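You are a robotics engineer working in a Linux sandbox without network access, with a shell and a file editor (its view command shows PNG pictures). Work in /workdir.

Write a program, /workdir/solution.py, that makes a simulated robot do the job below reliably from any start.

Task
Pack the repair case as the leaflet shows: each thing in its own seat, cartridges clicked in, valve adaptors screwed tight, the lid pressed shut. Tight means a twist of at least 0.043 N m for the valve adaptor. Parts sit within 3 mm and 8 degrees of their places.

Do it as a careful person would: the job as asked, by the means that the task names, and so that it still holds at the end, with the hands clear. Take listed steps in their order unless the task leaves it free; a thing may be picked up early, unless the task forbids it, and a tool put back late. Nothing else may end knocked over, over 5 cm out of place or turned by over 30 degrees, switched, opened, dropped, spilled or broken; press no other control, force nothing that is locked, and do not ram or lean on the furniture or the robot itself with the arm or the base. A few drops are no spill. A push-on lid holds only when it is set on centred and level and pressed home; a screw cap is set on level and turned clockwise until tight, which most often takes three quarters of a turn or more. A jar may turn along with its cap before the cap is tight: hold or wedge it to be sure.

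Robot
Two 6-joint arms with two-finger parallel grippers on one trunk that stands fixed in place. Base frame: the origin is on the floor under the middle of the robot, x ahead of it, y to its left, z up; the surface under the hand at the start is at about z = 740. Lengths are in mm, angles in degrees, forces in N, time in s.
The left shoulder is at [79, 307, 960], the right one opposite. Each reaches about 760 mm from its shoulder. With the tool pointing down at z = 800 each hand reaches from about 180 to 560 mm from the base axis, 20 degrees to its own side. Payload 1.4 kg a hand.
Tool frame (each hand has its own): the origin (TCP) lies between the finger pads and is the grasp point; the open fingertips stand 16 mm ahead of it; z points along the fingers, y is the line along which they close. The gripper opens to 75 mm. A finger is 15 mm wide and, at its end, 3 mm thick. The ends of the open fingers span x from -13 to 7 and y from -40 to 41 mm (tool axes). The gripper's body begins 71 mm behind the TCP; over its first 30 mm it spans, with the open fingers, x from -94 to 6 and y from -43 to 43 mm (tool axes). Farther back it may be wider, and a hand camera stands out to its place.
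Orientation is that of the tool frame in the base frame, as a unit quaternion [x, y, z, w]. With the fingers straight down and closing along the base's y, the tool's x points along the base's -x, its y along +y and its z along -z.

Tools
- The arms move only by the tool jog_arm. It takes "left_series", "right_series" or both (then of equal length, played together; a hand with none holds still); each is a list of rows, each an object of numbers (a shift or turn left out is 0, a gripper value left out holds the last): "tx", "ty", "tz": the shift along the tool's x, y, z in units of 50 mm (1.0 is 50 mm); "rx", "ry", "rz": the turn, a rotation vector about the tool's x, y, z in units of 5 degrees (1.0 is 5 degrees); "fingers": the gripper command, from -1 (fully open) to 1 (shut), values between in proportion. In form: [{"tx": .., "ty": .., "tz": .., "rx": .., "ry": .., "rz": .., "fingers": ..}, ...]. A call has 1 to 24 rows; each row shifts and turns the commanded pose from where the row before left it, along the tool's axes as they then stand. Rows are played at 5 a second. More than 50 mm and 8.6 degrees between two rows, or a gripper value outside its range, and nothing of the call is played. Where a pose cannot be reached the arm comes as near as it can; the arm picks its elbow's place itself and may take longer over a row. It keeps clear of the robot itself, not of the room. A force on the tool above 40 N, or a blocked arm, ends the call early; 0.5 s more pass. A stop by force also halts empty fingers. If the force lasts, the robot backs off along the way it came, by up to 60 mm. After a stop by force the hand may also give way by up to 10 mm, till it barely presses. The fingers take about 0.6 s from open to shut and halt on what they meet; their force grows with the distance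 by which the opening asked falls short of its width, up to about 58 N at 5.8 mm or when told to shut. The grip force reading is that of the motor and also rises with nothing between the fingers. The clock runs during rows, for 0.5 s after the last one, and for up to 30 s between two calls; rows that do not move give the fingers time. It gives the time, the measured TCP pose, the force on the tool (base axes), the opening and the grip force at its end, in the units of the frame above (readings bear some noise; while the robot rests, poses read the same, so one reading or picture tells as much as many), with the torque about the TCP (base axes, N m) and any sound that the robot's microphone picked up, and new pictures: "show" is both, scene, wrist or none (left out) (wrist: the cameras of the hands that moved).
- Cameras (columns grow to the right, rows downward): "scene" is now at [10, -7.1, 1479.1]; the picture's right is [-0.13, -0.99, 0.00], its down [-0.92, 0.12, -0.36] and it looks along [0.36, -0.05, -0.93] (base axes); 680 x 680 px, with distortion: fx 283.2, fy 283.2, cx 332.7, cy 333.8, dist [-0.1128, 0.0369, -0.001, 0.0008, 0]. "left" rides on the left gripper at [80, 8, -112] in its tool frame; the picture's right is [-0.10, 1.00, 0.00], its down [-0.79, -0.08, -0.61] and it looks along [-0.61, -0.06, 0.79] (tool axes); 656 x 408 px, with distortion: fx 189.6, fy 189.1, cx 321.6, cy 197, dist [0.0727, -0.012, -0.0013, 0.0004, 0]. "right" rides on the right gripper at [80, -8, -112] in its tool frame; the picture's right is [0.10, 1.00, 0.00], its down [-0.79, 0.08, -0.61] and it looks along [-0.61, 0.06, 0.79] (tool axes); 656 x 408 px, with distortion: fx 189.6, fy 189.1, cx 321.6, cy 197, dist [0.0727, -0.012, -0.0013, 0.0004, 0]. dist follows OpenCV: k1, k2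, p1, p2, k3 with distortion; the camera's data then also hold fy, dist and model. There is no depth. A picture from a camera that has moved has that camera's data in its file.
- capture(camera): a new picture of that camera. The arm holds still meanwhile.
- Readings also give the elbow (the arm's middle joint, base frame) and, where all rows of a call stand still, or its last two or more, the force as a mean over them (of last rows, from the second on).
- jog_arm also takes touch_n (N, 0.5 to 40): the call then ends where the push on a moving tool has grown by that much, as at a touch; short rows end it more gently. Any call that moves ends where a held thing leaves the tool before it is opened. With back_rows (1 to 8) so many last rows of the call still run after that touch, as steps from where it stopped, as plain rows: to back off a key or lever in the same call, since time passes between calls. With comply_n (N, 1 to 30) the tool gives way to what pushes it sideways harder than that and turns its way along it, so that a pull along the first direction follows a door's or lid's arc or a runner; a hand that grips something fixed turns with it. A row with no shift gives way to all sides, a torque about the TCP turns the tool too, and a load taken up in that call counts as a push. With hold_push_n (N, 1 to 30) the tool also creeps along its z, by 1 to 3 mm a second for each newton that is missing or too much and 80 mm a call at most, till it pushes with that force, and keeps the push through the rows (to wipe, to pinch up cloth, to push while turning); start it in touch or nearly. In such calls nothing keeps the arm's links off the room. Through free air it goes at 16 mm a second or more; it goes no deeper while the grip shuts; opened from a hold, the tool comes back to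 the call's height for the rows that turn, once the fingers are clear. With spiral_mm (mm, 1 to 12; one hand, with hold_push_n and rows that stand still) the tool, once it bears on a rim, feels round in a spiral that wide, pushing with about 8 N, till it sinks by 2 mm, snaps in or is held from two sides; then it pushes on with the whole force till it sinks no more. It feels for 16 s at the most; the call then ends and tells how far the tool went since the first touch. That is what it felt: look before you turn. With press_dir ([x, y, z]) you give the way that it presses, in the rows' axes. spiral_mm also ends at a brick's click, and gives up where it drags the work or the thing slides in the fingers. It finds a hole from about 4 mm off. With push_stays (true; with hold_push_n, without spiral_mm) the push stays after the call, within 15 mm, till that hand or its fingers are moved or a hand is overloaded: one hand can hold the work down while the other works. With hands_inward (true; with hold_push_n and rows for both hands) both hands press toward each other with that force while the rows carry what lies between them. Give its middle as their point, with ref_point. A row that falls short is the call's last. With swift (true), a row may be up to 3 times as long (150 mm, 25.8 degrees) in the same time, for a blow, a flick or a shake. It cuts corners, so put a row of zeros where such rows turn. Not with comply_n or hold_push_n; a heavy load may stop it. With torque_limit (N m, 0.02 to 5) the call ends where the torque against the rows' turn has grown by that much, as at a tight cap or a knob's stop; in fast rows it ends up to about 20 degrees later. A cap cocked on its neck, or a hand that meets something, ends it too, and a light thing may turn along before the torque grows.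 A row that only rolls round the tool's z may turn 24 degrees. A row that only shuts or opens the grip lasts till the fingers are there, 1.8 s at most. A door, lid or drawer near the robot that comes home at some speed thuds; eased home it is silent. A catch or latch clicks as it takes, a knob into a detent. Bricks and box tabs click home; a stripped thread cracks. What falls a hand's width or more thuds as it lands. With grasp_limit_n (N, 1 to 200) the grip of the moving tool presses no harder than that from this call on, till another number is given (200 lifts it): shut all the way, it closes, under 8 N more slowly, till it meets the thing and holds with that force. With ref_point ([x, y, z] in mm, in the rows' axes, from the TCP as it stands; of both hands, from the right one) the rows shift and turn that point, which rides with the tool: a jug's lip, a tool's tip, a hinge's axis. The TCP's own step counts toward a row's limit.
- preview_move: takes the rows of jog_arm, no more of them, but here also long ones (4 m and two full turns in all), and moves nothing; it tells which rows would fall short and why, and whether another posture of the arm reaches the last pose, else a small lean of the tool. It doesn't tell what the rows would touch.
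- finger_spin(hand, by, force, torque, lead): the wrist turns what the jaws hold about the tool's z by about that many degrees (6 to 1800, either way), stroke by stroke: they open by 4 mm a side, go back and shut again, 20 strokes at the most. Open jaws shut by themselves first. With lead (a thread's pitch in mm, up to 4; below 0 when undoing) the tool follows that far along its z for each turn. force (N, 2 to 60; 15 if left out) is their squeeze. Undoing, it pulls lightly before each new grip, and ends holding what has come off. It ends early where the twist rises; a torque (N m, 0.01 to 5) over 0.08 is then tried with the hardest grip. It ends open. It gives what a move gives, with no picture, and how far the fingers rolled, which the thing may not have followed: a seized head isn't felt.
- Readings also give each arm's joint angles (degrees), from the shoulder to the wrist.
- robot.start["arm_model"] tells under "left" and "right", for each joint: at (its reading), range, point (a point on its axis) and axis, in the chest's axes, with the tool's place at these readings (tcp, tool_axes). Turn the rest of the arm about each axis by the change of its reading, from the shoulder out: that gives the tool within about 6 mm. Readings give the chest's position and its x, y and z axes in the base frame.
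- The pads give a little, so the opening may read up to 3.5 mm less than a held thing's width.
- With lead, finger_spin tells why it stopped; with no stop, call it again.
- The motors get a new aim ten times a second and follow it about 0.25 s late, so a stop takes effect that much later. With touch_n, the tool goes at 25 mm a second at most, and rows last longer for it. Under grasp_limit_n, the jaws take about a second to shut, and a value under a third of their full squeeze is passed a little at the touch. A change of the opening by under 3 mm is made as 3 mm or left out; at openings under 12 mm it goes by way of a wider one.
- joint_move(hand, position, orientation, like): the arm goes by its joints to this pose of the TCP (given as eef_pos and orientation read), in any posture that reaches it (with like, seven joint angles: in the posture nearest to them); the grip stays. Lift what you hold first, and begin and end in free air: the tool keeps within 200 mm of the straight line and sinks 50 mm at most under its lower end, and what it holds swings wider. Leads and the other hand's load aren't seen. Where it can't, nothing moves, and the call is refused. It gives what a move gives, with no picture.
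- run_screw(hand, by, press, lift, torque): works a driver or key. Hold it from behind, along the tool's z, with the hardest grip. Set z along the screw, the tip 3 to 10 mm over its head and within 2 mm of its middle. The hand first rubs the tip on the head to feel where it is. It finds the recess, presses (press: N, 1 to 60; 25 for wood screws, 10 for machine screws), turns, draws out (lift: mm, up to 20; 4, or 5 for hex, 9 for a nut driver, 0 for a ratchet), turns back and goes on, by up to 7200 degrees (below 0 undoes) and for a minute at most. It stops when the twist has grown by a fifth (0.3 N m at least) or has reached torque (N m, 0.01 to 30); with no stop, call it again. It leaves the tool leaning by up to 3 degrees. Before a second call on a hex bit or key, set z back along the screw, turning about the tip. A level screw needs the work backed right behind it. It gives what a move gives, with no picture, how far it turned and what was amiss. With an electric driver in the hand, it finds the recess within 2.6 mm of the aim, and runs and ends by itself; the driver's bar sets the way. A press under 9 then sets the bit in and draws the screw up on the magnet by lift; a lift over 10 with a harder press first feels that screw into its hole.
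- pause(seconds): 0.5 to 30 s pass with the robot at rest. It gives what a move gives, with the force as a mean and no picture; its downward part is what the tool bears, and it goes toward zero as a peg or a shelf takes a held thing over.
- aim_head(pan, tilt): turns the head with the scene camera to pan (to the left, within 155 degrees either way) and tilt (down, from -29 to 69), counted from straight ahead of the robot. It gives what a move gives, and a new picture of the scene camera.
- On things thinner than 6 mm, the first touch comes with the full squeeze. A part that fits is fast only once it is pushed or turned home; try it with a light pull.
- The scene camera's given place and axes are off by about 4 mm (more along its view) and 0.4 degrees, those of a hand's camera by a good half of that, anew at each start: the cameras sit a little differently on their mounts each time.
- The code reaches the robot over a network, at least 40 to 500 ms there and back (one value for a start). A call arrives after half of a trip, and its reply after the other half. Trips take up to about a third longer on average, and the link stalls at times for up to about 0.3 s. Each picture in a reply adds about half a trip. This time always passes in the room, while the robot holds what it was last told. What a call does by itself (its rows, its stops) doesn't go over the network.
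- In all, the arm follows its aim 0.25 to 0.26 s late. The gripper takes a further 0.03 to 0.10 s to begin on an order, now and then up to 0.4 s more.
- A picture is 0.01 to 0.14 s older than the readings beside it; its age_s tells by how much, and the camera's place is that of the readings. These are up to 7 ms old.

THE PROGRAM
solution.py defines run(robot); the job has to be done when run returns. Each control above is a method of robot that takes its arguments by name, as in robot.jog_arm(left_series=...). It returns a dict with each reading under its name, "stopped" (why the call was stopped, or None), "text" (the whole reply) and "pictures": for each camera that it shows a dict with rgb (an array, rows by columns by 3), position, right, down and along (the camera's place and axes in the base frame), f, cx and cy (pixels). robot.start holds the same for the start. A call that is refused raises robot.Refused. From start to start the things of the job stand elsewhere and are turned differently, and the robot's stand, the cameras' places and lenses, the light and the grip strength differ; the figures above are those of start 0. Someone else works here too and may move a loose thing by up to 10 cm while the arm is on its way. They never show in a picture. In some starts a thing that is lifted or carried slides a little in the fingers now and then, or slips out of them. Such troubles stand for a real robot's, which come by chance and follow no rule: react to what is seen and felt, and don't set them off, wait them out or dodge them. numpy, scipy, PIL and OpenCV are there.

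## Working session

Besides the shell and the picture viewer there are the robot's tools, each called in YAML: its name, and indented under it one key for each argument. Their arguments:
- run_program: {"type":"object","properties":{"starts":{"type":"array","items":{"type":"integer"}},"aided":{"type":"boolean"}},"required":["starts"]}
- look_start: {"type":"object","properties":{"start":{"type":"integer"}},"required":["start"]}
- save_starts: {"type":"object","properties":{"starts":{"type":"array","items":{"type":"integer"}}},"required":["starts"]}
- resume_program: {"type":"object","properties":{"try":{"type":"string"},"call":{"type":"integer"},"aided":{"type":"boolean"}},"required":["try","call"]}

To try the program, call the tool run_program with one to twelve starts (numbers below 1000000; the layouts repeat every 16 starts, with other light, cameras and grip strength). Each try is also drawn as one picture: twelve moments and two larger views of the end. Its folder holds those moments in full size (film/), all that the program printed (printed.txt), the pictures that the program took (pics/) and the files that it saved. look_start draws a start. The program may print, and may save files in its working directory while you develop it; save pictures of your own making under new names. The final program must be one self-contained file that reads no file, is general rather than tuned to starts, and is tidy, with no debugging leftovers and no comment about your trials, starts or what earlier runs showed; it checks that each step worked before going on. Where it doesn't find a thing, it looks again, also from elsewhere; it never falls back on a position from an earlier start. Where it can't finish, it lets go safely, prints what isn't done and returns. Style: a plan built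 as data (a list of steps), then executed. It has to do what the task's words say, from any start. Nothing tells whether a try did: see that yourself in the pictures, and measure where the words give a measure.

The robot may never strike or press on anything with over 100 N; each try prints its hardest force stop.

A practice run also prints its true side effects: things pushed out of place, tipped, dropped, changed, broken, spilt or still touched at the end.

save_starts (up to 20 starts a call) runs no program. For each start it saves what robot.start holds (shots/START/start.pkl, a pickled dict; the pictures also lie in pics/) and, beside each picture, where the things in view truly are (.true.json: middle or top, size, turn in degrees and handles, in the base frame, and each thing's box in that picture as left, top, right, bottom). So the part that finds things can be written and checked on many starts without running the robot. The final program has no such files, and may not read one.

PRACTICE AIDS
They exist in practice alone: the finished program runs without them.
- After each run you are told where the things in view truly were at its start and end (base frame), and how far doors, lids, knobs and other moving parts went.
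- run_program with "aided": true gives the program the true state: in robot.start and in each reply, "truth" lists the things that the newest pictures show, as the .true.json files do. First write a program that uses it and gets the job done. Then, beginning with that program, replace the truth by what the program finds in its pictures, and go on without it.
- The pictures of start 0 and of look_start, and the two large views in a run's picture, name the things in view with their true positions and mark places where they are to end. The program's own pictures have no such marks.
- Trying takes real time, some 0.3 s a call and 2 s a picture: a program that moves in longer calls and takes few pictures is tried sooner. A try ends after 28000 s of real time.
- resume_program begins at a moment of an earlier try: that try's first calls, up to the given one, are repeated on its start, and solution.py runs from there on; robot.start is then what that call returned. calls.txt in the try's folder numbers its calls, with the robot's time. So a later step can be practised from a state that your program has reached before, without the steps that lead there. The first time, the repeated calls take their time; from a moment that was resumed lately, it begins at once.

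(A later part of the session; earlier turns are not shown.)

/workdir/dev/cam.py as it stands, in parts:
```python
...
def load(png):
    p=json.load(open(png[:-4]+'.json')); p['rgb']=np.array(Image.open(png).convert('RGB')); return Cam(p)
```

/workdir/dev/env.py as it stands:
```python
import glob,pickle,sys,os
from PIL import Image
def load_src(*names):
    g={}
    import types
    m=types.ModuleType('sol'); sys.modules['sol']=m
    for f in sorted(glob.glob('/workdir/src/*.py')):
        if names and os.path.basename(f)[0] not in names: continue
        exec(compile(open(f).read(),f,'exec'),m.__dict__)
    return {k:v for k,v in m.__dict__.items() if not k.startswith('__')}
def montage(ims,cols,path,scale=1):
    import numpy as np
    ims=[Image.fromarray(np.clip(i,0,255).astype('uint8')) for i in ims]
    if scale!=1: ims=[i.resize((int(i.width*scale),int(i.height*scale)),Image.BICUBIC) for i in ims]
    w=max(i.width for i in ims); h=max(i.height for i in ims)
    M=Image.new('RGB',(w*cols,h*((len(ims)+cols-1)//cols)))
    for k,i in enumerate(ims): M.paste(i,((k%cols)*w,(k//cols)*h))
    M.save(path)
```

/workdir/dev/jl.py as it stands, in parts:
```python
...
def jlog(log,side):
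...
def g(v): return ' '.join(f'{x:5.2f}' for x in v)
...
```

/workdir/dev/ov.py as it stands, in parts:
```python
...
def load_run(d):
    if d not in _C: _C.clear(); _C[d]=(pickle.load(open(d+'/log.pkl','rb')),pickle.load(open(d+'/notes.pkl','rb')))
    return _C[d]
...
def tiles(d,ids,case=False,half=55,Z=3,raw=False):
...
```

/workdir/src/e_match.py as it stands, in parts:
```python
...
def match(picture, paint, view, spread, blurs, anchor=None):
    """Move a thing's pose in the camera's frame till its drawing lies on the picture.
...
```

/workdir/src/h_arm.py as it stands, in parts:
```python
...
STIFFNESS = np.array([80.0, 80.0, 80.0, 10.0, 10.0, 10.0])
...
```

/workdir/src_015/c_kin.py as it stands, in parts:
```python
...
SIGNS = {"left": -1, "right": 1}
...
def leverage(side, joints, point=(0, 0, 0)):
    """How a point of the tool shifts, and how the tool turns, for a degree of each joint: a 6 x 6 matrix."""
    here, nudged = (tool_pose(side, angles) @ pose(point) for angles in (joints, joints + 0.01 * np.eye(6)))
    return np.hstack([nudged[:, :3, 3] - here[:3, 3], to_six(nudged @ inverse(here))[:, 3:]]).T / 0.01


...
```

```bash
cd /workdir/dev; cat > b1.py <<'EOF'
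from jl import *
log=pickle.load(open(sys.argv[1]+'/log.pkl','rb')); a,b=int(sys.argv[2]),int(sys.argv[3])
for side in SIGNS:
    for i,q,A,q1,r in jlog(log,side):
        if a<=i<=b:
            J=leverage(side,q1); W=np.r_[r[side+'_ft_force'],r[side+'_moment']]
            tau=(J[:3].T@W[:3]*np.degrees(1)/1000+J[3:].T@W[3:])
            print(i,side[0],'mine',g(A[-1]-q1),'|force',g(-np.degrees(tau/STIFFNESS)),'| F',W[:3], 'q3',r[side+'_joint angles'][1:5], r['time_s'])
EOF
python3 b1.py ../runs/017_start0 56 72;python3 b1.py ../runs/017_start0 109 129; python3 b1.py ../runs/017_start0 620 632; python3 - <<'EOF'
import pickle
L=pickle.load(open('/workdir/runs/017_start0/log.pkl','rb'))
for i in (62,67,70): print(L[i][2]['text'][:700]); print()
EOF
```

```text
72 l mine  0.16  0.15  0.04 -0.02 -0.02  0.40 |force  0.03  0.07 -0.07 -1.10 -0.10 -0.14 | F [-0.4 -0.6  0.3] q3 [3.7, 0.0, 94.0, 84.6] 180.9
56 r mine -0.05  0.39  0.22 -0.17 -0.14  0.03 |force -0.35 -0.18 -0.37 -3.20  0.65 -0.58 | F [-2.5 -1.1  0.2] q3 [71.5, 0.0, 33.5, 45.0] 159.1
57 r mine -0.04  0.38  0.23 -0.16 -0.14  0.04 |force  0.29  0.60  0.31  0.30 -0.43  0.18 | F [ 0.1 -0.8  1.5] q3 [71.5, 0.0, 33.5, 45.0] 159.9
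58 r mine -0.07 -1.07  0.29  0.15 -0.14 -0.12 |force  0.80  1.76  2.21 16.07 -2.84  2.13 | F [10.8  7.3  0.1] q3 [78.9, 0.0, 29.3, 41.5] 162.9
59 r mine -0.10  0.99  0.52  0.07  0.03 -0.21 |force  0.45  1.65  1.32  6.31 -1.14  0.89 | F [3.7 2.  2.6] q3 [79.2, 0.0, 29.1, 41.6] 165.0
60 r mine -0.06  0.40 -0.69  0.30  0.02 -0.00 |force -0.26 -0.08 -0.49 -5.07  0.70 -0.46 | F [-4.2 -2.9  1.2] q3 [78.8, 0.0, 29.8, 41.3] 165.8
61 r mine -0.06  0.37 -0.63  0.28  0.02 -0.01 |force -0.67 -0.73 -1.00 -7.55  1.92 -1.35 | F [-5.7 -3.   0.2] q3 [78.8, 0.0, 29.7, 41.3] 166.7
62 r mine -0.09  0.64 -2.11  0.41  0.00  0.14 |force -0.66 -1.18 -1.51 -10.76  1.94 -1.59 | F [-7.4 -4.6 -0.1] q3 [77.8, 0.0, 31.2, 41.7] 167.9
63 r mine -0.05  1.13 -1.62  0.47  0.02  0.13 |force -0.68 -1.28 -1.94 -15.14  2.45 -2.03 | F [-10.6  -7.4   0.7] q3 [77.3, 0.0, 30.7, 40.6] 169.0
64 r mine -0.04  0.83 -0.20  0.11  0.02  0.13 |force -0.33 -0.46 -1.30 -12.52  1.63 -1.99 | F [-8.8 -6.7  2. ] q3 [77.2, 0.0, 29.3, 41.3] 170.0
65 r mine -0.05  0.48  0.42 -0.48  0.03  0.13 |force -0.73 -0.78 -1.61 -14.63  2.68 -2.42 | F [-10.3  -6.9   1.9] q3 [78.2, 0.0, 28.7, 42.9] 171.3
66 r mine -0.13  0.73 -0.52 -0.22  0.01  0.13 |force -0.49 -1.52 -2.21 -17.16  2.35 -2.33 | F [-11.5  -8.8   0.7] q3 [78.2, 0.0, 29.6, 42.6] 172.3
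67 r mine -0.06 -1.23  1.57 -0.83  0.03  0.13 |force  0.47  0.29  0.66  6.21 -1.69  1.02 | F [ 4.7  2.8 -1. ] q3 [79.7, 0.0, 27.5, 43.0] 173.4
68 r mine -0.16  0.73 -0.43  1.10  0.14  0.13 |force  0.34  1.44  1.40  8.50 -0.67  1.44 | F [5.1 3.4 1.4] q3 [78.7, 0.0, 29.5, 42.5] 174.6
69 r mine -0.14  0.32 -1.32  0.26  0.12  0.13 |force -0.34 -1.58 -1.73 -11.34  1.20 -1.65 | F [-7.  -5.2 -1. ] q3 [78.2, 0.0, 30.4, 42.0] 175.6
70 r mine -0.14  0.97 -1.59  0.96  0.24  0.13 |force -0.11 -0.62 -0.66 -4.18  0.67 -0.37 | F [-2.6 -2.1 -0.5] q3 [77.6, 0.0, 30.7, 41.3] 178.4
71 r mine -0.11  1.33 -0.31  0.46  0.23  0.13 |force -0.67 -0.97 -1.60 -13.11  2.61 -1.83 | F [-9.4 -6.4  0.8] q3 [77.2, 0.0, 29.4, 41.8] 179.5
109 l mine  0.05  0.53 -1.92  0.69 -0.02 -0.14 |force  0.70  0.54  1.56 11.67 -2.30  1.75 | F [ 8.6 -5.9 -1.7] q3 [68.6, 0.0, 47.5, 36.3] 246.2
110 l mine  0.09  0.31 -1.54  0.16 -0.07  0.20 |force -0.17 -1.13 -1.22 -6.51  0.53 -0.89 | F [-3.6  2.9 -1.3] q3 [68.8, 0.0, 47.1, 38.3] 247.6
111 l mine  0.09  0.24 -1.41  0.20 -0.07  0.21 |force -0.44 -1.48 -1.77 -10.01  0.86 -1.37 | F [-6.2  4.4 -1.3] q3 [68.9, 0.0, 47.0, 38.6] 248.6
112 l mine  0.10  0.22 -1.34 -0.20 -0.08  0.20 |force -0.62 -1.45 -1.86 -11.08  1.45 -1.62 | F [-7.   4.6 -0.9] q3 [68.9, 0.0, 46.9, 39.1] 249.7
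113 l mine  0.12  0.33 -1.56  0.03 -0.08 -0.05 |force -0.20 -0.13 -0.25 -1.91  0.42 -0.44 | F [-1.1  0.4  0.2] q3 [68.8, 0.0, 47.1, 38.9] 250.7
114 l mine  0.09  0.32 -1.53 -0.04 -0.14 -0.04 |force  0.39 -0.53 -0.60 -3.39 -0.84 -0.29 | F [-1.   2.3 -0.5] q3 [68.8, 0.0, 47.1, 38.8] 251.7
115 l mine  0.05  0.45 -1.75  0.22  0.08 -0.05 |force  0.30  0.91  1.25  7.60 -0.87  1.16 | F [ 4.9 -3.6  0.4] q3 [68.7, 0.0, 47.3, 38.5] 252.8
116 l mine  0.08  0.40 -1.66  0.09 -0.06  0.05 |force  0.21  0.17  0.42  3.12 -0.67  0.69 | F [ 2.3 -1.4 -0.4] q3 [68.7, 0.0, 47.2, 38.5] 253.8
117 l mine  0.09  0.50 -1.86  0.36 -0.06 -0.05 |force -0.05  0.25  0.85  6.54 -0.47  0.86 | F [ 4.2 -4.1 -1.1] q3 [68.6, 0.0, 47.4, 38.3] 254.8
118 l mine  0.08  0.46 -1.76  0.74 -0.05 -0.05 |force  0.30  0.36  0.79  5.73 -1.00  1.09 | F [ 4.  -2.7 -0.6] q3 [68.7, 0.0, 47.3, 37.9] 255.6
119 l mine  0.14  0.30 -1.44 -0.27 -0.06 -0.04 |force -0.20 -0.82 -1.01 -5.94  0.56 -1.05 | F [-3.5  2.6 -0.6] q3 [68.8, 0.0, 47.0, 38.9] 257.0
120 l mine  0.15  0.25 -1.34 -0.30 -0.00  0.05 |force -0.63 -1.29 -1.84 -11.62  1.58 -2.14 | F [-7.4  4.8 -0.3] q3 [68.9, 0.0, 46.9, 38.9] 258.2
121 l mine  0.16  0.25 -1.33 -0.29 -0.00 -0.05 |force -0.47 -1.37 -1.54 -8.51  0.63 -1.18 | F [-5.1  3.3 -1.4] q3 [68.9, 0.0, 46.9, 38.9] 259.1
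122 l mine  0.07  0.37 -1.55 -0.13  0.09  0.05 |force  0.40 -0.03  0.04  0.23 -0.84 -0.07 | F [ 1.2  0.2 -0.1] q3 [68.8, 0.0, 47.1, 38.7] 260.4
123 l mine  0.04  0.39 -1.57 -0.01  0.06  0.05 |force  0.24 -0.03  0.11  0.95 -0.38  0.03 | F [ 1.3 -0.4 -0.3] q3 [68.7, 0.0, 47.1, 38.6] 261.5
124 l mine  0.05  0.38 -1.53  0.07 -0.03  0.05 |force  0.02 -0.24 -0.03  0.58 -0.26 -0.09 | F [ 0.8 -0.7 -0.8] q3 [68.8, 0.0, 47.1, 38.6] 262.6
125 l mine  0.05  0.24 -1.22 -0.07 -0.04 -0.04 |force -0.35 -1.02 -1.33 -7.98  0.86 -1.16 | F [-4.9  3.5 -0.6] q3 [68.9, 0.0, 46.8, 38.8] 263.6
126 l mine  0.07  0.41 -1.56  0.37 -0.04  0.05 |force  0.04  0.19  0.25  1.50  0.00 -0.01 | F [ 0.9 -0.8  0.1] q3 [68.7, 0.0, 47.1, 38.6] 264.7
127 l mine  0.09  0.48 -1.71  0.20 -0.04 -0.05 |force  0.56  0.58  0.55  2.53 -1.13  0.33 | F [ 2.2 -0.3  0.9] q3 [68.7, 0.0, 47.3, 38.5] 265.8
128 l mine  0.10  0.45 -1.64  0.58  0.22 -0.05 |force  0.20  0.55  0.89  5.85 -0.58  0.83 | F [ 3.8 -2.9 -0.1] q3 [68.7, 0.0, 47.2, 38.1] 266.8
129 l mine  0.10  0.33 -1.43 -0.28 -0.14 -0.04 |force  0.12 -0.46 -0.34 -1.49 -0.73 -0.23 | F [-0.1  0.5 -0.8] q3 [68.8, 0.0, 47.0, 38.9] 267.9
620 r mine -0.06 -0.03  0.04 -0.35  0.11  0.04 |force  0.01  0.43  0.71  3.46  0.52 -0.83 | F [ 2.7 -0.1  0.5] q3 [47.3, 0.0, 79.9, 47.7] 1050.0
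621 r mine -0.05 -0.03  0.04 -0.36  0.11  0.04 |force  0.28  0.30  0.84  5.08 -0.83 -0.90 | F [ 3.7 -1.  -0.4] q3 [47.3, 0.0, 79.9, 47.7] 1050.8
622 r mine -0.10 -0.05  0.00  0.45 -0.32  0.04 |force  0.13 -0.32  0.05  1.87 -1.01 -0.09 | F [ 1.1 -0.5 -1.6] q3 [47.3, 0.0, 79.9, 46.8] 1052.1
623 r mine -0.03  0.02 -0.03  0.01 -0.13  0.05 |force -0.14 -0.06  0.04  0.62  0.18 -0.08 | F [ 0.4  0.4 -0.4] q3 [47.2, 0.0, 79.9, 47.2] 1053.2
624 r mine  0.05 -0.01  0.02  0.02 -0.08  0.14 |force  0.34  0.48  1.17  6.83 -1.06 -0.85 | F [ 4.9 -1.4 -0.3] q3 [47.3, 0.0, 79.9, 47.2] 1054.2
625 r mine -0.04 -0.02 -0.00  0.05 -0.08  0.04 |force  0.20  0.17  0.37  2.07 -0.61 -0.53 | F [ 1.5 -0.6  0. ] q3 [47.2, 0.0, 79.9, 47.2] 1055.2
626 r mine -0.03 -0.03 -0.00  0.06 -0.08  0.04 |force -0.31  0.28  0.53  2.95  1.11 -0.45 | F [2.2 0.8 0.1] q3 [47.2, 0.0, 79.9, 47.2] 1056.1
627 r mine -0.07 -0.02 -0.02 -0.11 -0.16  0.04 |force  0.34 -0.41 -0.28 -0.48 -1.18  0.12 | F [-0.4 -1.  -1.2] q3 [47.2, 0.0, 79.9, 47.4] 1057.5
628 r mine -0.05 -0.02 -0.06 -0.12 -0.17  0.04 |force  0.29 -0.50 -0.68 -3.06 -1.25  0.74 | F [-2.4 -0.8 -0.8] q3 [47.3, 0.0, 80.0, 47.4] 1058.5
629 r mine -0.08 -0.02  0.00  0.15 -0.16  0.04 |force  0.19  0.71  1.16  5.71  0.09 -1.06 | F [ 4.3 -0.8  0.8] q3 [47.2, 0.0, 79.9, 47.1] 1059.6
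630 r mine  0.06 -0.02 -0.04  0.13 -0.08  0.14 |force  0.09 -0.34 -0.43 -1.83 -0.71  0.39 | F [-1.4 -0.2 -0.6] q3 [47.3, 0.0, 80.0, 47.2] 1060.7
631 r mine -0.05 -0.01 -0.01  0.05 -0.07  0.04 |force -0.00 -0.33 -0.14  0.37 -0.65  0.32 | F [ 0.1 -0.1 -1.2] q3 [47.2, 0.0, 79.9, 47.2] 1061.7
632 r mine -0.12 -0.01 -0.00  0.10 -0.18  0.04 |force  0.01  0.40  0.76  4.07  0.24 -0.70 | F [ 3.  -0.2  0.2] q3 [47.2, 0.0, 79.9, 47.2] 1062.8
time_s: 167.9
left_eef_pos: [169.0, 508.3, 1011.9]
left_orientation: [-0.411, 0.911, -0.006, -0.02]
left_ft_force: [0.3, -0.4, 0.2]
left_moment: [0.01, 0.0, -0.02]
left_width: 75.0
left_grip_force: 0.1
left_joint angles: [-59.8, 3.7, 0.0, 94.0, 84.6, 90.8, -11.2]
left_elbow: [78.8, 331.8, 1223.0]
right_eef_pos: [523.9, 110.1, 771.5]
right_orientation: [-0.658, 0.675, 0.212, 0.26]
right_ft_force: [-7.4, -4.6, -0.1]
right_moment: [0.03, -0.04, 0.02]
right_width: 45.9
right_grip_force: 0.1
right_joint angles: [37.0, 77.8, 0.0, 31.2, 41.7, 62.7, -44.3]
right_elbow: [282.1, -133.0, 1015.9]
right joints allow a turn about the tool's z of: [10.0, -70.0]
chest position: [0.0, -0.0, 960.0]
chest axes

time_s: 173.4
left_eef_pos: [168.9, 508.3, 1011.9]
left_orientation: [-0.411, 0.911, -0.006, -0.02]
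left_ft_force: [0.5, -0.2, 0.1]
left_moment: [0.01, 0.05, 0.02]
left_width: 75.0
left_grip_force: 0.1
left_joint angles: [-59.8, 3.7, 0.0, 94.0, 84.6, 90.8, -11.2]
left_elbow: [78.8, 331.8, 1223.0]
right_eef_pos: [527.2, 112.4, 771.4]
right_orientation: [-0.658, 0.673, 0.212, 0.264]
right_ft_force: [4.7, 2.8, -1.0]
right_moment: [-0.03, 0.01, -0.02]
right_width: 45.9
right_grip_force: 0.0
right_joint angles: [36.9, 79.7, 0.0, 27.5, 43.0, 62.7, -44.3]
right_elbow: [284.0, -132.1, 1007.1]
right joints allow a turn about the tool's z of: [10.0, -70.0]
chest position: [0.0, -0.0, 960.0]
chest axes

time_s: 178.4
left_eef_pos: [168.9, 508.3, 1011.8]
left_orientation: [-0.411, 0.911, -0.006, -0.02]
left_ft_force: [1.1, 0.3, 0.2]
left_mean force: [0.01, 0.08, 0.32]
left_moment: [-0.04, 0.04, -0.01]
left_width: 75.0
left_grip_force: 0.1
left_joint angles: [-59.8, 3.7, 0.0, 94.0, 84.6, 90.8, -11.2]
left_elbow: [78.8, 331.8, 1223.0]
right_eef_pos: [527.2, 113.1, 777.9]
right_orientation: [-0.658, 0.671, 0.211, 0.27]
right_ft_force: [-2.6, -2.1, -0.5]
right_mean force: [1.66, 0.95, 0.42]
right_moment: [0.07, -0.01, 0.06]
right_width: 6.6
right_grip_force: 48.4
right_joint angles: [37.0, 77.6, 0.0, 30.7, 41.3, 62.8, -44.3]
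right_elbow: [282.1, -133.1, 1016.9]
right joints allow a turn about th
```

```bash
cd /workdir/dev; cat > snd.py <<'EOF'
import pickle,sys,re
for d in sys.argv[1:]:
    L=pickle.load(open(d+'/log.pkl','rb'))
    for i,(c,k,r) in enumerate(L):
        if isinstance(r,str): print(d[-7:],i,c,'REFUSED',r[:200]); continue
        ex=[l for l in r.get('text','').split('\n') if l and not re.match(r'(time_s|left_|right_|chest|head pan|(left|right) joints allow|picture|truth|\[picture)',l)]
        if ex and i: print(d[-7:],i,c,ex[:3].__repr__()[:300])
EOF
python3 snd.py ../runs/017_start{0,3,10,12} | head -40; for s in 3 10 12; do python3 show.py ../runs/017_start$s lever cartr pad head | cut -c1-900; done
```

```text
_start0 310 jog_arm ['heard: snap']

begin52 kind=blue lever | thing57 0.80 [3.9 .3 -4.5 .0 .0 -.2] | touch60 rise=2.6 | thing61 0.76 [.7 .2 5.7 .0 -.0 .2] | shut68 opening=15.1 off=-.8 -.3 11.6 -.0 14.7 .1 | load71 0.71 [-2.0 1.0 .8 .3 4.0 .1] | thing82 0.69 [1.6 1.5 5.1 .0 .0 -.5] | touch85 rise=-3.1 | thing86 0.55 [-.7 1.5 3.2 -.0 -.0 .3] | shut90 opening=15.1 off=28 -.6 10.3 .5 -.1 180 | load93 0.49 [.5 .1 .1 -3.2 -1.9 .2] | trouble93 why=the blue lever cannot get to its seat as it is held | 
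begin99 kind=yellow lever | thing102 0.77 [7.6 3.4 -1.1 .0 .0 -.1] | thing104 0.74 [.0 -.4 -1.3 .0 .0 -.1] | shut113 opening=15.1 off=2.6 2.0 7.8 45 -.8 174 | load116 0.67 [.0 1.1 -.3 -.0 .5 -.4] | trouble116 why=the yellow lever cannot get to its seat as it is held | 
begin121 kind=cartridge | thing125 0.74 [8.8 -2.0 -2.0 -.0 .0 .1] | touch128 rise=2.4 | thing129 0.76 [-.4 .5 1.5 .0 -.0 -.2] | shut136 opening=21 off=.0 -.3 12.1 .5 .4 180 | load139 0.57 [.4 .6 .6 .9 .2 .0] | trouble139 why=the cartridge cannot get to its seat as it is held | 
begin272 kind=brake pad | thing277 0.73 [8.7 -2.7 -2.4 -.0 -.0 .4] | touch280 rise=1.0 | thing281 0.71 [-.4 -.4 -.3 -.0 -.0 -.0] | shut290 opening=41 off=.1 -1.7 11.2 -.4 -.5 90 | load293 0.59 [.7 -.6 .2 -4.2 -2.3 .1] | trouble293 why=the brake pad cannot get to its seat as it is held | 
begin328 kind=inflator head | thing331 0.92 [5.8 1.1 -.1 .0 -.0 .0] | touch334 rise=-.4 | thing335 0.78 [.4 1.6 -1.2 .0 -.0 -.0] | shut344 opening=19.4 off=-.6 -.3 17.2 .4 .9 165 | load347 0.78 [-.5 .1 -.0 1.6 -1.0 .0] | held349 0.77 | over349 gap=16.0 change=.0 2.0 .0 -2.0 .6 .0 lean=.9 | held355 0.74 | over355 gap=16.9 change=.0 2.2 .0 -.3 -1.4 .0 lean=.7 | held360 0.78 | over360 gap=17.3 change=.0 2.2 .0 -.1 .1 .0 lean=.8 | sunk362 gap=-8.7 off=-.1 -.6 -8.6 .2 .2 -.9 | held362 0.58 | press364 F=4.0 z=-1.5 text=[] | done367 | 

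begin56 kind=blue lever | thing61 0.79 [-4.8 -1.0 -5.3 .0 .0 -.3] | touch65 rise=4.9 | thing66 0.70 [-.2 .7 2.2 .0 .0 .2] | shut75 opening=15.1 off=-.2 -.8 9.9 -.6 .2 .4 | load78 0.76 [-.1 2.1 1.6 2.4 .6 -.2] | trouble78 why=the blue lever cannot get to its seat as it is held | 
begin83 kind=yellow lever | thing86 0.89 [-5.9 -.8 -3.9 .0 .0 .3] | thing88 0.79 [.2 -.3 -.2 .0 .0 .0] | shut97 opening=7.0 off=3.0 2.4 13.7 .6 -1.2 .2 | trouble98 why=the fingers missed the yellow lever | 
begin98 kind=cartridge | thing102 0.20 [20 -31 -18.2 .0 -.0 10.0] | trouble102 why=the cartridge is not where it was | 
begin207 kind=brake pad | trouble207 why=no plan | 
begin256 kind=inflator head | thing260 0.89 [-2.2 1.1 -1.7 -.0 -.0 .0] | touch263 rise=.7 | thing264 0.78 [.5 -.6 -.4 .0 -.0 -.0] | shut270 opening=19.4 off=-1.0 -.0 18.6 1.1 .6 90 | load273 0.72 [.2 -.3 -.0 -1.7 -1.9 -.0] | held276 0.48 | over276 gap=8.7 change=.0 2.0 .0 -1.0 2.8 .0 lean=1.0 | held279 0.52 | over279 gap=9.5 change=.0 2.0 .0 .2 -.4 .0 lean=1.0 | sunk288 gap=-7.9 off=-.6 .1 -7.8 -.7 -.1 -.3 | held288 0.38 | press290 F=4.0 z=-.6 text=[] | done293 | 

begin55 kind=blue lever | thing59 0.74 [9.0 2.9 -5.0 -.0 .0 .2] | touch63 rise=5.5 | thing64 0.75 [1.7 -.8 .8 -.0 .0 -.0] | shut71 opening=15.1 off=-41 .6 10.9 23 1.2 -178 | load74 0.55 [-.0 -.1 1.2 -1.5 1.7 -.7] | trouble74 why=the blue lever cannot get to its seat as it is held | 
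begin79 kind=yellow lever | thing82 0.84 [8.0 .1 -3.2 -.0 .0 -.5] | touch86 rise=3.9 | thing87 0.75 [-1.9 1.1 2.4 -.0 .0 .2] | shut94 opening=14.8 off=-.0 -.2 10.6 .8 -14.6 -.3 | load97 0.87 [-3.5 -.4 1.1 -.5 3.5 -.3] | held99 0.75 | over99 gap=11.1 change=.0 1.3 .0 -2.8 1.6 -.7 lean=.9 | held105 0.77 | over105 gap=11.5 change=.0 1.3 .0 .0 -.1 .2 lean=.8 | sunk114 gap=-.3 off=-.3 .2 .2 .8 .4 .0 | held114 0.69 | held116 0.69 | over116 gap=.3 change=.0 .1 .0 -.3 -.7 .0 lean=.7 rough | held124 0.74 | over124 gap=3.3 change=.0 .4 .0 -1.1 -1.5 .0 lean=.8 | held126 0.78 | over126 gap=3.1 change=.0 .5 .0 .0 .4 -.0 lean=.8 | sunk136 gap=-.5 off=.3 -.4 .4 -.3 -.9 .0 | held136 0.68 | held138 0.71 | over138 gap=.3 change=.0 .1 .0 -.1 .5 -.0 lean=.8 rough | held142 0.76 | over142 gap=3.5 change=.0 .4 .0 -.4 -.5 .0 lean=.3 | sunk147 gap=.5 off=-.5 -.3 .8 -.2 -.4 -.0 | held147 0.70 | held149 0.71 | ov
begin210 kind=cartridge | thing214 0.74 [6.8 -3.4 -4.0 -.0 .0 -.0] | touch218 rise=3.1 | thing219 0.76 [-1.1 .0 1.3 .0 .0 -.4] | shut221 opening=21 off=-.6 -.2 11.5 -.1 1.4 -.0 | load224 0.62 [-1.1 1.1 .1 1.9 1.3 -.5] | trouble224 why=the cartridge cannot get to its seat as it is held | 
begin288 kind=brake pad | thing294 0.82 [8.8 1.0 -4.0 .0 .0 -.0] | touch298 rise=2.8 | thing299 0.74 [-3.0 .4 -.3 .0 .0 -.1] | shut307 opening=10.1 off=-.4 .8 14.0 1.2 -1.1 180 | load310 0.83 [-.1 .5 .3 .2 .2 .0] | held313 0.65 | over313 gap=9.6 change=.0 1.7 .0 .5 .9 .7 lean=.7 | held319 0.63 | over319 gap=9.9 change=.0 1.7 .0 -.2 .2 .1 lean=.7 | sunk321 gap=-5.9 off=-.4 -.5 -5.7 .5 .5 .1 | held321 0.57 | press323 F=4.0 z=-1.7 text=[] | done326 | 
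begin380 kind=inflator head | thing384 0.96 [8.6 -.7 .7 .0 .0 .0] | touch387 rise=.2 | thing388 0.81 [-.5 .0 -1.1 .0 .0 .0] | shut397 opening=19.6 off=-.0 .3 14.2 .7 .7 -45 | load400 0.73 [-1.2 1.3 -.1 2.2 2.6 .0] | trouble400 why=the inflator head cannot get to its seat as it is held | 
```

```bash
cd /workdir/dev; python3 - <<'EOF'
from ov import *
T=tiles('../runs/017_start0',[695,457,88,286],raw=True)
log,notes=load_run('../runs/017_start0')
for t,i,k in notes:
    if t in('held','done') and i in (107,307,320,381): k.setdefault('score',0)
T+=tiles('../runs/017_start0',[107,307,320,381],case=True,raw=True)
montage(T,4,'../v/ov.png')
EOF
```

```text
(no output)
```

View /workdir/v/ov.png

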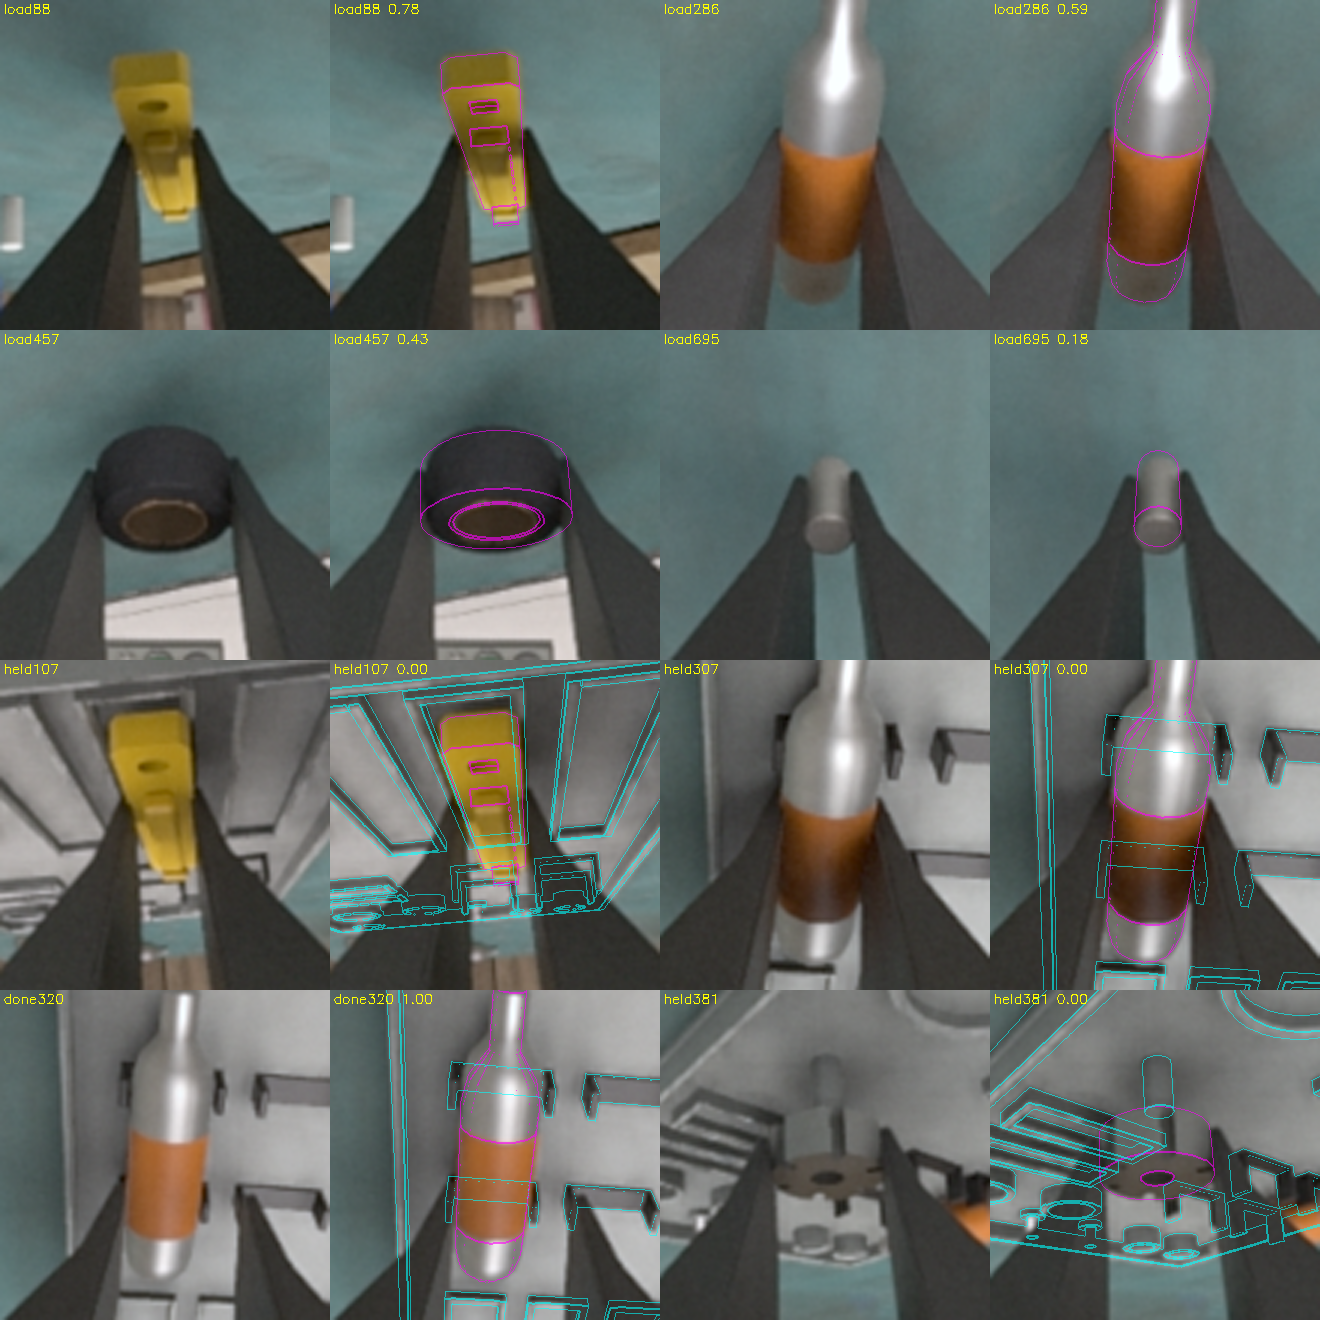

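```bash
cd /workdir/dev; python3 snd.py ../runs/015_start0; python3 - <<'EOF'
import json,glob
T=json.load(open(sorted(glob.glob('/workdir/shots/0/pics/*scene*.true.json'))[0]))
for t in (T if isinstance(T,list) else T.get('things',T)): print(t['name'],t.get('size'),end=' | ')
EOF
echo; python3 jl.py ../runs/017_start12 386 397;  python3 jl.py ../runs/017_start3 279 290; python3 jl.py ../runs/017_start10 87 97
```

```text
repair case [288.0, 174.0, 22.0] | tyre lever [104.0, 16.0, 13.0] | tyre lever [104.0, 16.0, 13.0] | tyre lever [104.0, 16.0, 13.0] | rim tape [42.0, 42.0, 16.0] | patch tin [39.0, 39.0, 17.0] | round spoke key [30.0, 30.0, 12.0] | brake pad [11.0, 42.0, 15.0] | brake pad [11.0, 42.0, 15.0] | glue pot [20.0, 20.0, 31.0] | marking chalk [12.0, 12.0, 30.0] | inflator head [21.0, 21.0, 30.0] | lamp cell [12.0, 12.0, 30.0] | lamp cell [12.0, 12.0, 30.0] | gas cartridge [88.0, 22.0, 22.0] | gas cartridge [88.0, 22.0, 22.0] | 
386 r 7 pk -0.13  3.78  0.22  0.34  0.21  0.24 |end -0.13  2.18  0.22  0.34  0.21  0.24 |got  0.02  1.35  0.15  0.07  0.02 -0.01 | z 756.7 q [ 55.  67.  49.  63.  88. -85.]
387 r 1 pk  0.00 -0.00  0.00 -0.00  0.00  0.00 |end  0.00 -0.00  0.00 -0.00  0.00  0.00 |got  0.11 -0.07  0.02 -0.09  0.00  0.00 | z 757.2 
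388 r 1 pk -0.11  0.07 -0.02  0.09 -0.00 -0.00 |end -0.11  0.07 -0.02  0.09 -0.00 -0.00 |got  0.01  0.00 -0.01 -0.01 -0.00 -0.00 | z 757.2 
389 r 2 pk -0.11 -4.36 -0.02  4.42  3.14  0.00 |end -0.11 -1.08 -0.02  1.39  0.84  0.00 |got  0.05 -1.00  0.12  1.62  1.18  0.00 | z 766.1 
390 r 2 pk -0.16 -0.08 -0.14 -1.64 -0.34 -0.00 |end -0.16 -0.08 -0.14 -0.34 -0.34 -0.00 |got -0.05  0.02 -0.03 -0.54 -0.08 -0.01 | z 765.9 
391 r 2 pk -0.11 -0.10 -0.11  2.03 -0.26  0.00 |end -0.11 -0.10 -0.11  0.22 -0.26  0.00 |got  0.06 -0.03  0.32  0.35  0.08  0.01 | z 765.0 
392 r 2 pk -0.17 -2.89 -0.44 -1.64 -0.33  2.22 |end -0.17 -0.26 -0.44 -0.40 -0.33  0.51 |got  0.02 -0.05  0.85 -0.84 -0.01  0.49 | z 761.8 
393 r 2 pk -0.19 -3.67 -1.28 -1.12 -0.33  0.01 |end -0.19 -0.63 -1.28 -0.26 -0.33  0.01 |got  0.00 -0.91  0.05 -0.60 -0.08 -0.00 | z 769.1 
394 r 2 pk -0.20  2.46 -1.33  2.13 -0.25  0.01 |end -0.20  0.26 -1.33  0.30 -0.25  0.01 |got  0.04  0.37 -1.21  0.81  0.09  0.00 | z 771.2 
395 r 2 pk -0.24  2.84 -0.13  2.44 -0.34  0.01 |end -0.24  0.50 -0.13  0.47 -0.34  0.01 |got -0.14  0.43 -0.91  1.13 -0.08  0.01 | z 771.5 
396 r 2 pk -0.10  2.90  0.78 -0.66 -0.26  0.01 |end -0.10  0.51  0.78 -0.66 -0.26  0.01 |got  0.10  1.28 -0.27  0.09  0.09 -0.00 | z 761.8 
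397 r 4 pk -0.20 -0.77  1.05 -0.76 -0.35  0.01 |end -0.20 -0.77  1.05 -0.76 -0.35  0.01 |got -0.07 -0.01 -0.20  0.00 -0.10  0.00 | z 762.7 
279 l 7 pk  0.12  4.82 -0.55  0.11 -0.06  0.50 |end  0.12  3.67 -0.55  0.11 -0.06  0.50 |got -0.01  2.46 -0.08  0.20  0.01 -0.00 | z 757.1 q [ 52.  32. 115.  32.  90. -10.]
280 l 1 pk -0.00  0.00  0.00 -0.00  0.00 -0.00 |end -0.00  0.00  0.00 -0.00  0.00 -0.00 |got -0.06 -0.09  0.06 -0.07 -0.04 -0.09 | z 757.3 
281 l 1 pk  0.06  0.09 -0.06  0.07  0.04  0.09 |end  0.06  0.09 -0.06  0.07  0.04  0.09 |got  0.05  0.01 -0.03  0.07  0.03 -0.01 | z 757.3 
282 l 2 pk  0.01 -5.06 -0.03  0.00 -2.91  0.10 |end  0.01 -1.01 -0.03  0.00 -0.75  0.10 |got -0.07 -1.85 -0.02  0.03 -0.81  0.00 | z 766.4 
283 l 2 pk  0.08  3.53 -0.01 -0.02  0.06  0.09 |end  0.08  0.84 -0.01 -0.02  0.06  0.09 |got -0.00  1.48  0.00  0.10 -0.00 -0.10 | z 759.3 
284 l 2 pk  0.08 -4.38 -0.01 -2.14  0.06  0.19 |end  0.08 -0.63 -0.01 -0.18  0.06  0.19 |got  0.10 -1.01 -0.04 -0.12 -0.01  0.00 | z 764.2 
285 l 2 pk -0.02  2.59  0.03 -0.05  0.07  0.19 |end -0.02  0.41  0.03 -0.05  0.07  0.19 |got  0.11  1.16  0.04 -0.00  0.10  0.10 | z 758.4 
286 l 2 pk -0.13 -4.49 -0.01 -0.05 -0.03  2.37 |end -0.13 -0.78 -0.01 -0.05 -0.03  0.51 |got -0.17 -1.21 -0.04 -0.02 -0.07  0.29 | z 764.4 
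287 l 2 pk  0.03  2.54  0.03 -0.03  0.04  0.21 |end  0.03  0.46  0.03 -0.03  0.04  0.21 |got -0.06  0.92  0.02  0.00 -0.02  0.00 | z 759.8 
288 l 2 pk  0.09 -3.80  0.01 -0.04  0.05  0.21 |end  0.09 -0.48  0.01 -0.04  0.05  0.21 |got  0.01 -0.76 -0.01 -0.07  0.00  0.00 | z 763.6 
289 l 2 pk  0.08  2.08  0.02  0.04  0.05  0.21 |end  0.08  0.29  0.02  0.04  0.05  0.21 |got  0.05  0.76 -0.00  0.02  0.01 -0.00 | z 760.0 
290 l 4 pk  0.03 -0.47  0.03  0.02  0.04  0.21 |end  0.03 -0.47  0.03  0.02  0.04  0.21 |got -0.01  0.02 -0.05  0.13  0.01 -0.00 | z 760.1 
87 l 11 pk  0.74  8.12  4.99 -13.06  1.17  1.66 |end  0.41  6.62  4.24 -12.18  0.29  0.79 |got  0.22  7.47  4.51 -12.40  0.49  0.90 | z 763.7 q [ 13.   8. 140.  30.  90. -40.]
88 l 1 pk  0.20 -0.85 -0.27  0.22 -0.20 -0.11 |end  0.20 -0.85 -0.27  0.22 -0.20 -0.11 |got  0.01 -0.01  0.02 -0.08 -0.00  0.00 | z 763.7 
89 l 2 pk  0.19  3.56 -0.29 -2.00 -2.66 -0.11 |end  0.19  0.86 -0.29 -0.43 -0.64 -0.11 |got  0.08  2.00  0.06 -0.62 -0.88 -0.01 | z 756.5 
90 l 2 pk  0.11 -4.82 -0.35  0.19  1.84 -0.11 |end  0.11 -1.17 -0.35  0.19  0.35 -0.11 |got  0.04 -2.10 -0.01 -0.01  0.47  0.01 | z 763.5 
91 l 2 pk  0.07  3.55 -0.34  0.20 -0.11 -0.11 |end  0.07  0.94 -0.34  0.20 -0.11 -0.11 |got  0.02  2.08 -0.03  0.08 -0.02  0.10 | z 756.9 
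92 l 2 pk  0.04 -4.70 -0.31  0.11 -0.09 -0.22 |end  0.04 -1.11 -0.31  0.11 -0.09 -0.22 |got -0.01 -1.90 -0.01 -0.02  0.02  0.01 | z 763.2 
93 l 2 pk  0.05  3.29 -0.29  0.13 -0.11 -0.22 |end  0.05  0.80 -0.29  0.13 -0.11 -0.22 |got -0.03  2.01 -0.04  0.04  0.01 -0.11 | z 756.6 
94 l 2 pk  0.08 -4.84 -0.26  0.09 -0.12 -0.11 |end  0.08 -1.18 -0.26  0.09 -0.12 -0.11 |got -0.04 -1.65  0.04 -0.10 -0.08 -0.00 | z 761.6 
95 l 2 pk  0.12  2.47 -0.30  1.46 -0.04 -0.11 |end  0.12  0.43 -0.30  0.17 -0.04 -0.11 |got  0.06  1.37 -0.04  0.09  0.06  0.01 | z 757.4 
96 l 2 pk  0.07 -4.34 -0.26  0.08 -0.11 -0.11 |end  0.07 -0.91 -0.26  0.08 -0.11 -0.11 |got  0.00 -1.78  0.04 -0.08 -0.01  0.00 | z 763.0 
97 l 4 pk  0.06  0.88 -0.30  0.16 -0.10 -0.12 |end  0.06  0.88 -0.30  0.16 -0.10 -0.12 |got -0.03 -0.01 -0.13  0.19  0.03 -0.01 | z 763.4 
```

```bash
cd /workdir/dev; python3 - <<'EOF'
from ov import *
log,notes=load_run('../runs/017_start12')
for t,i,k in notes: k.setdefault('score',0)
T=tiles('../runs/017_start12',[87,97,114],case=True,raw=True,half=62,Z=5)
montage(T[2:],2,'../v/ov.png')
EOF
```

```text
(no output)
```

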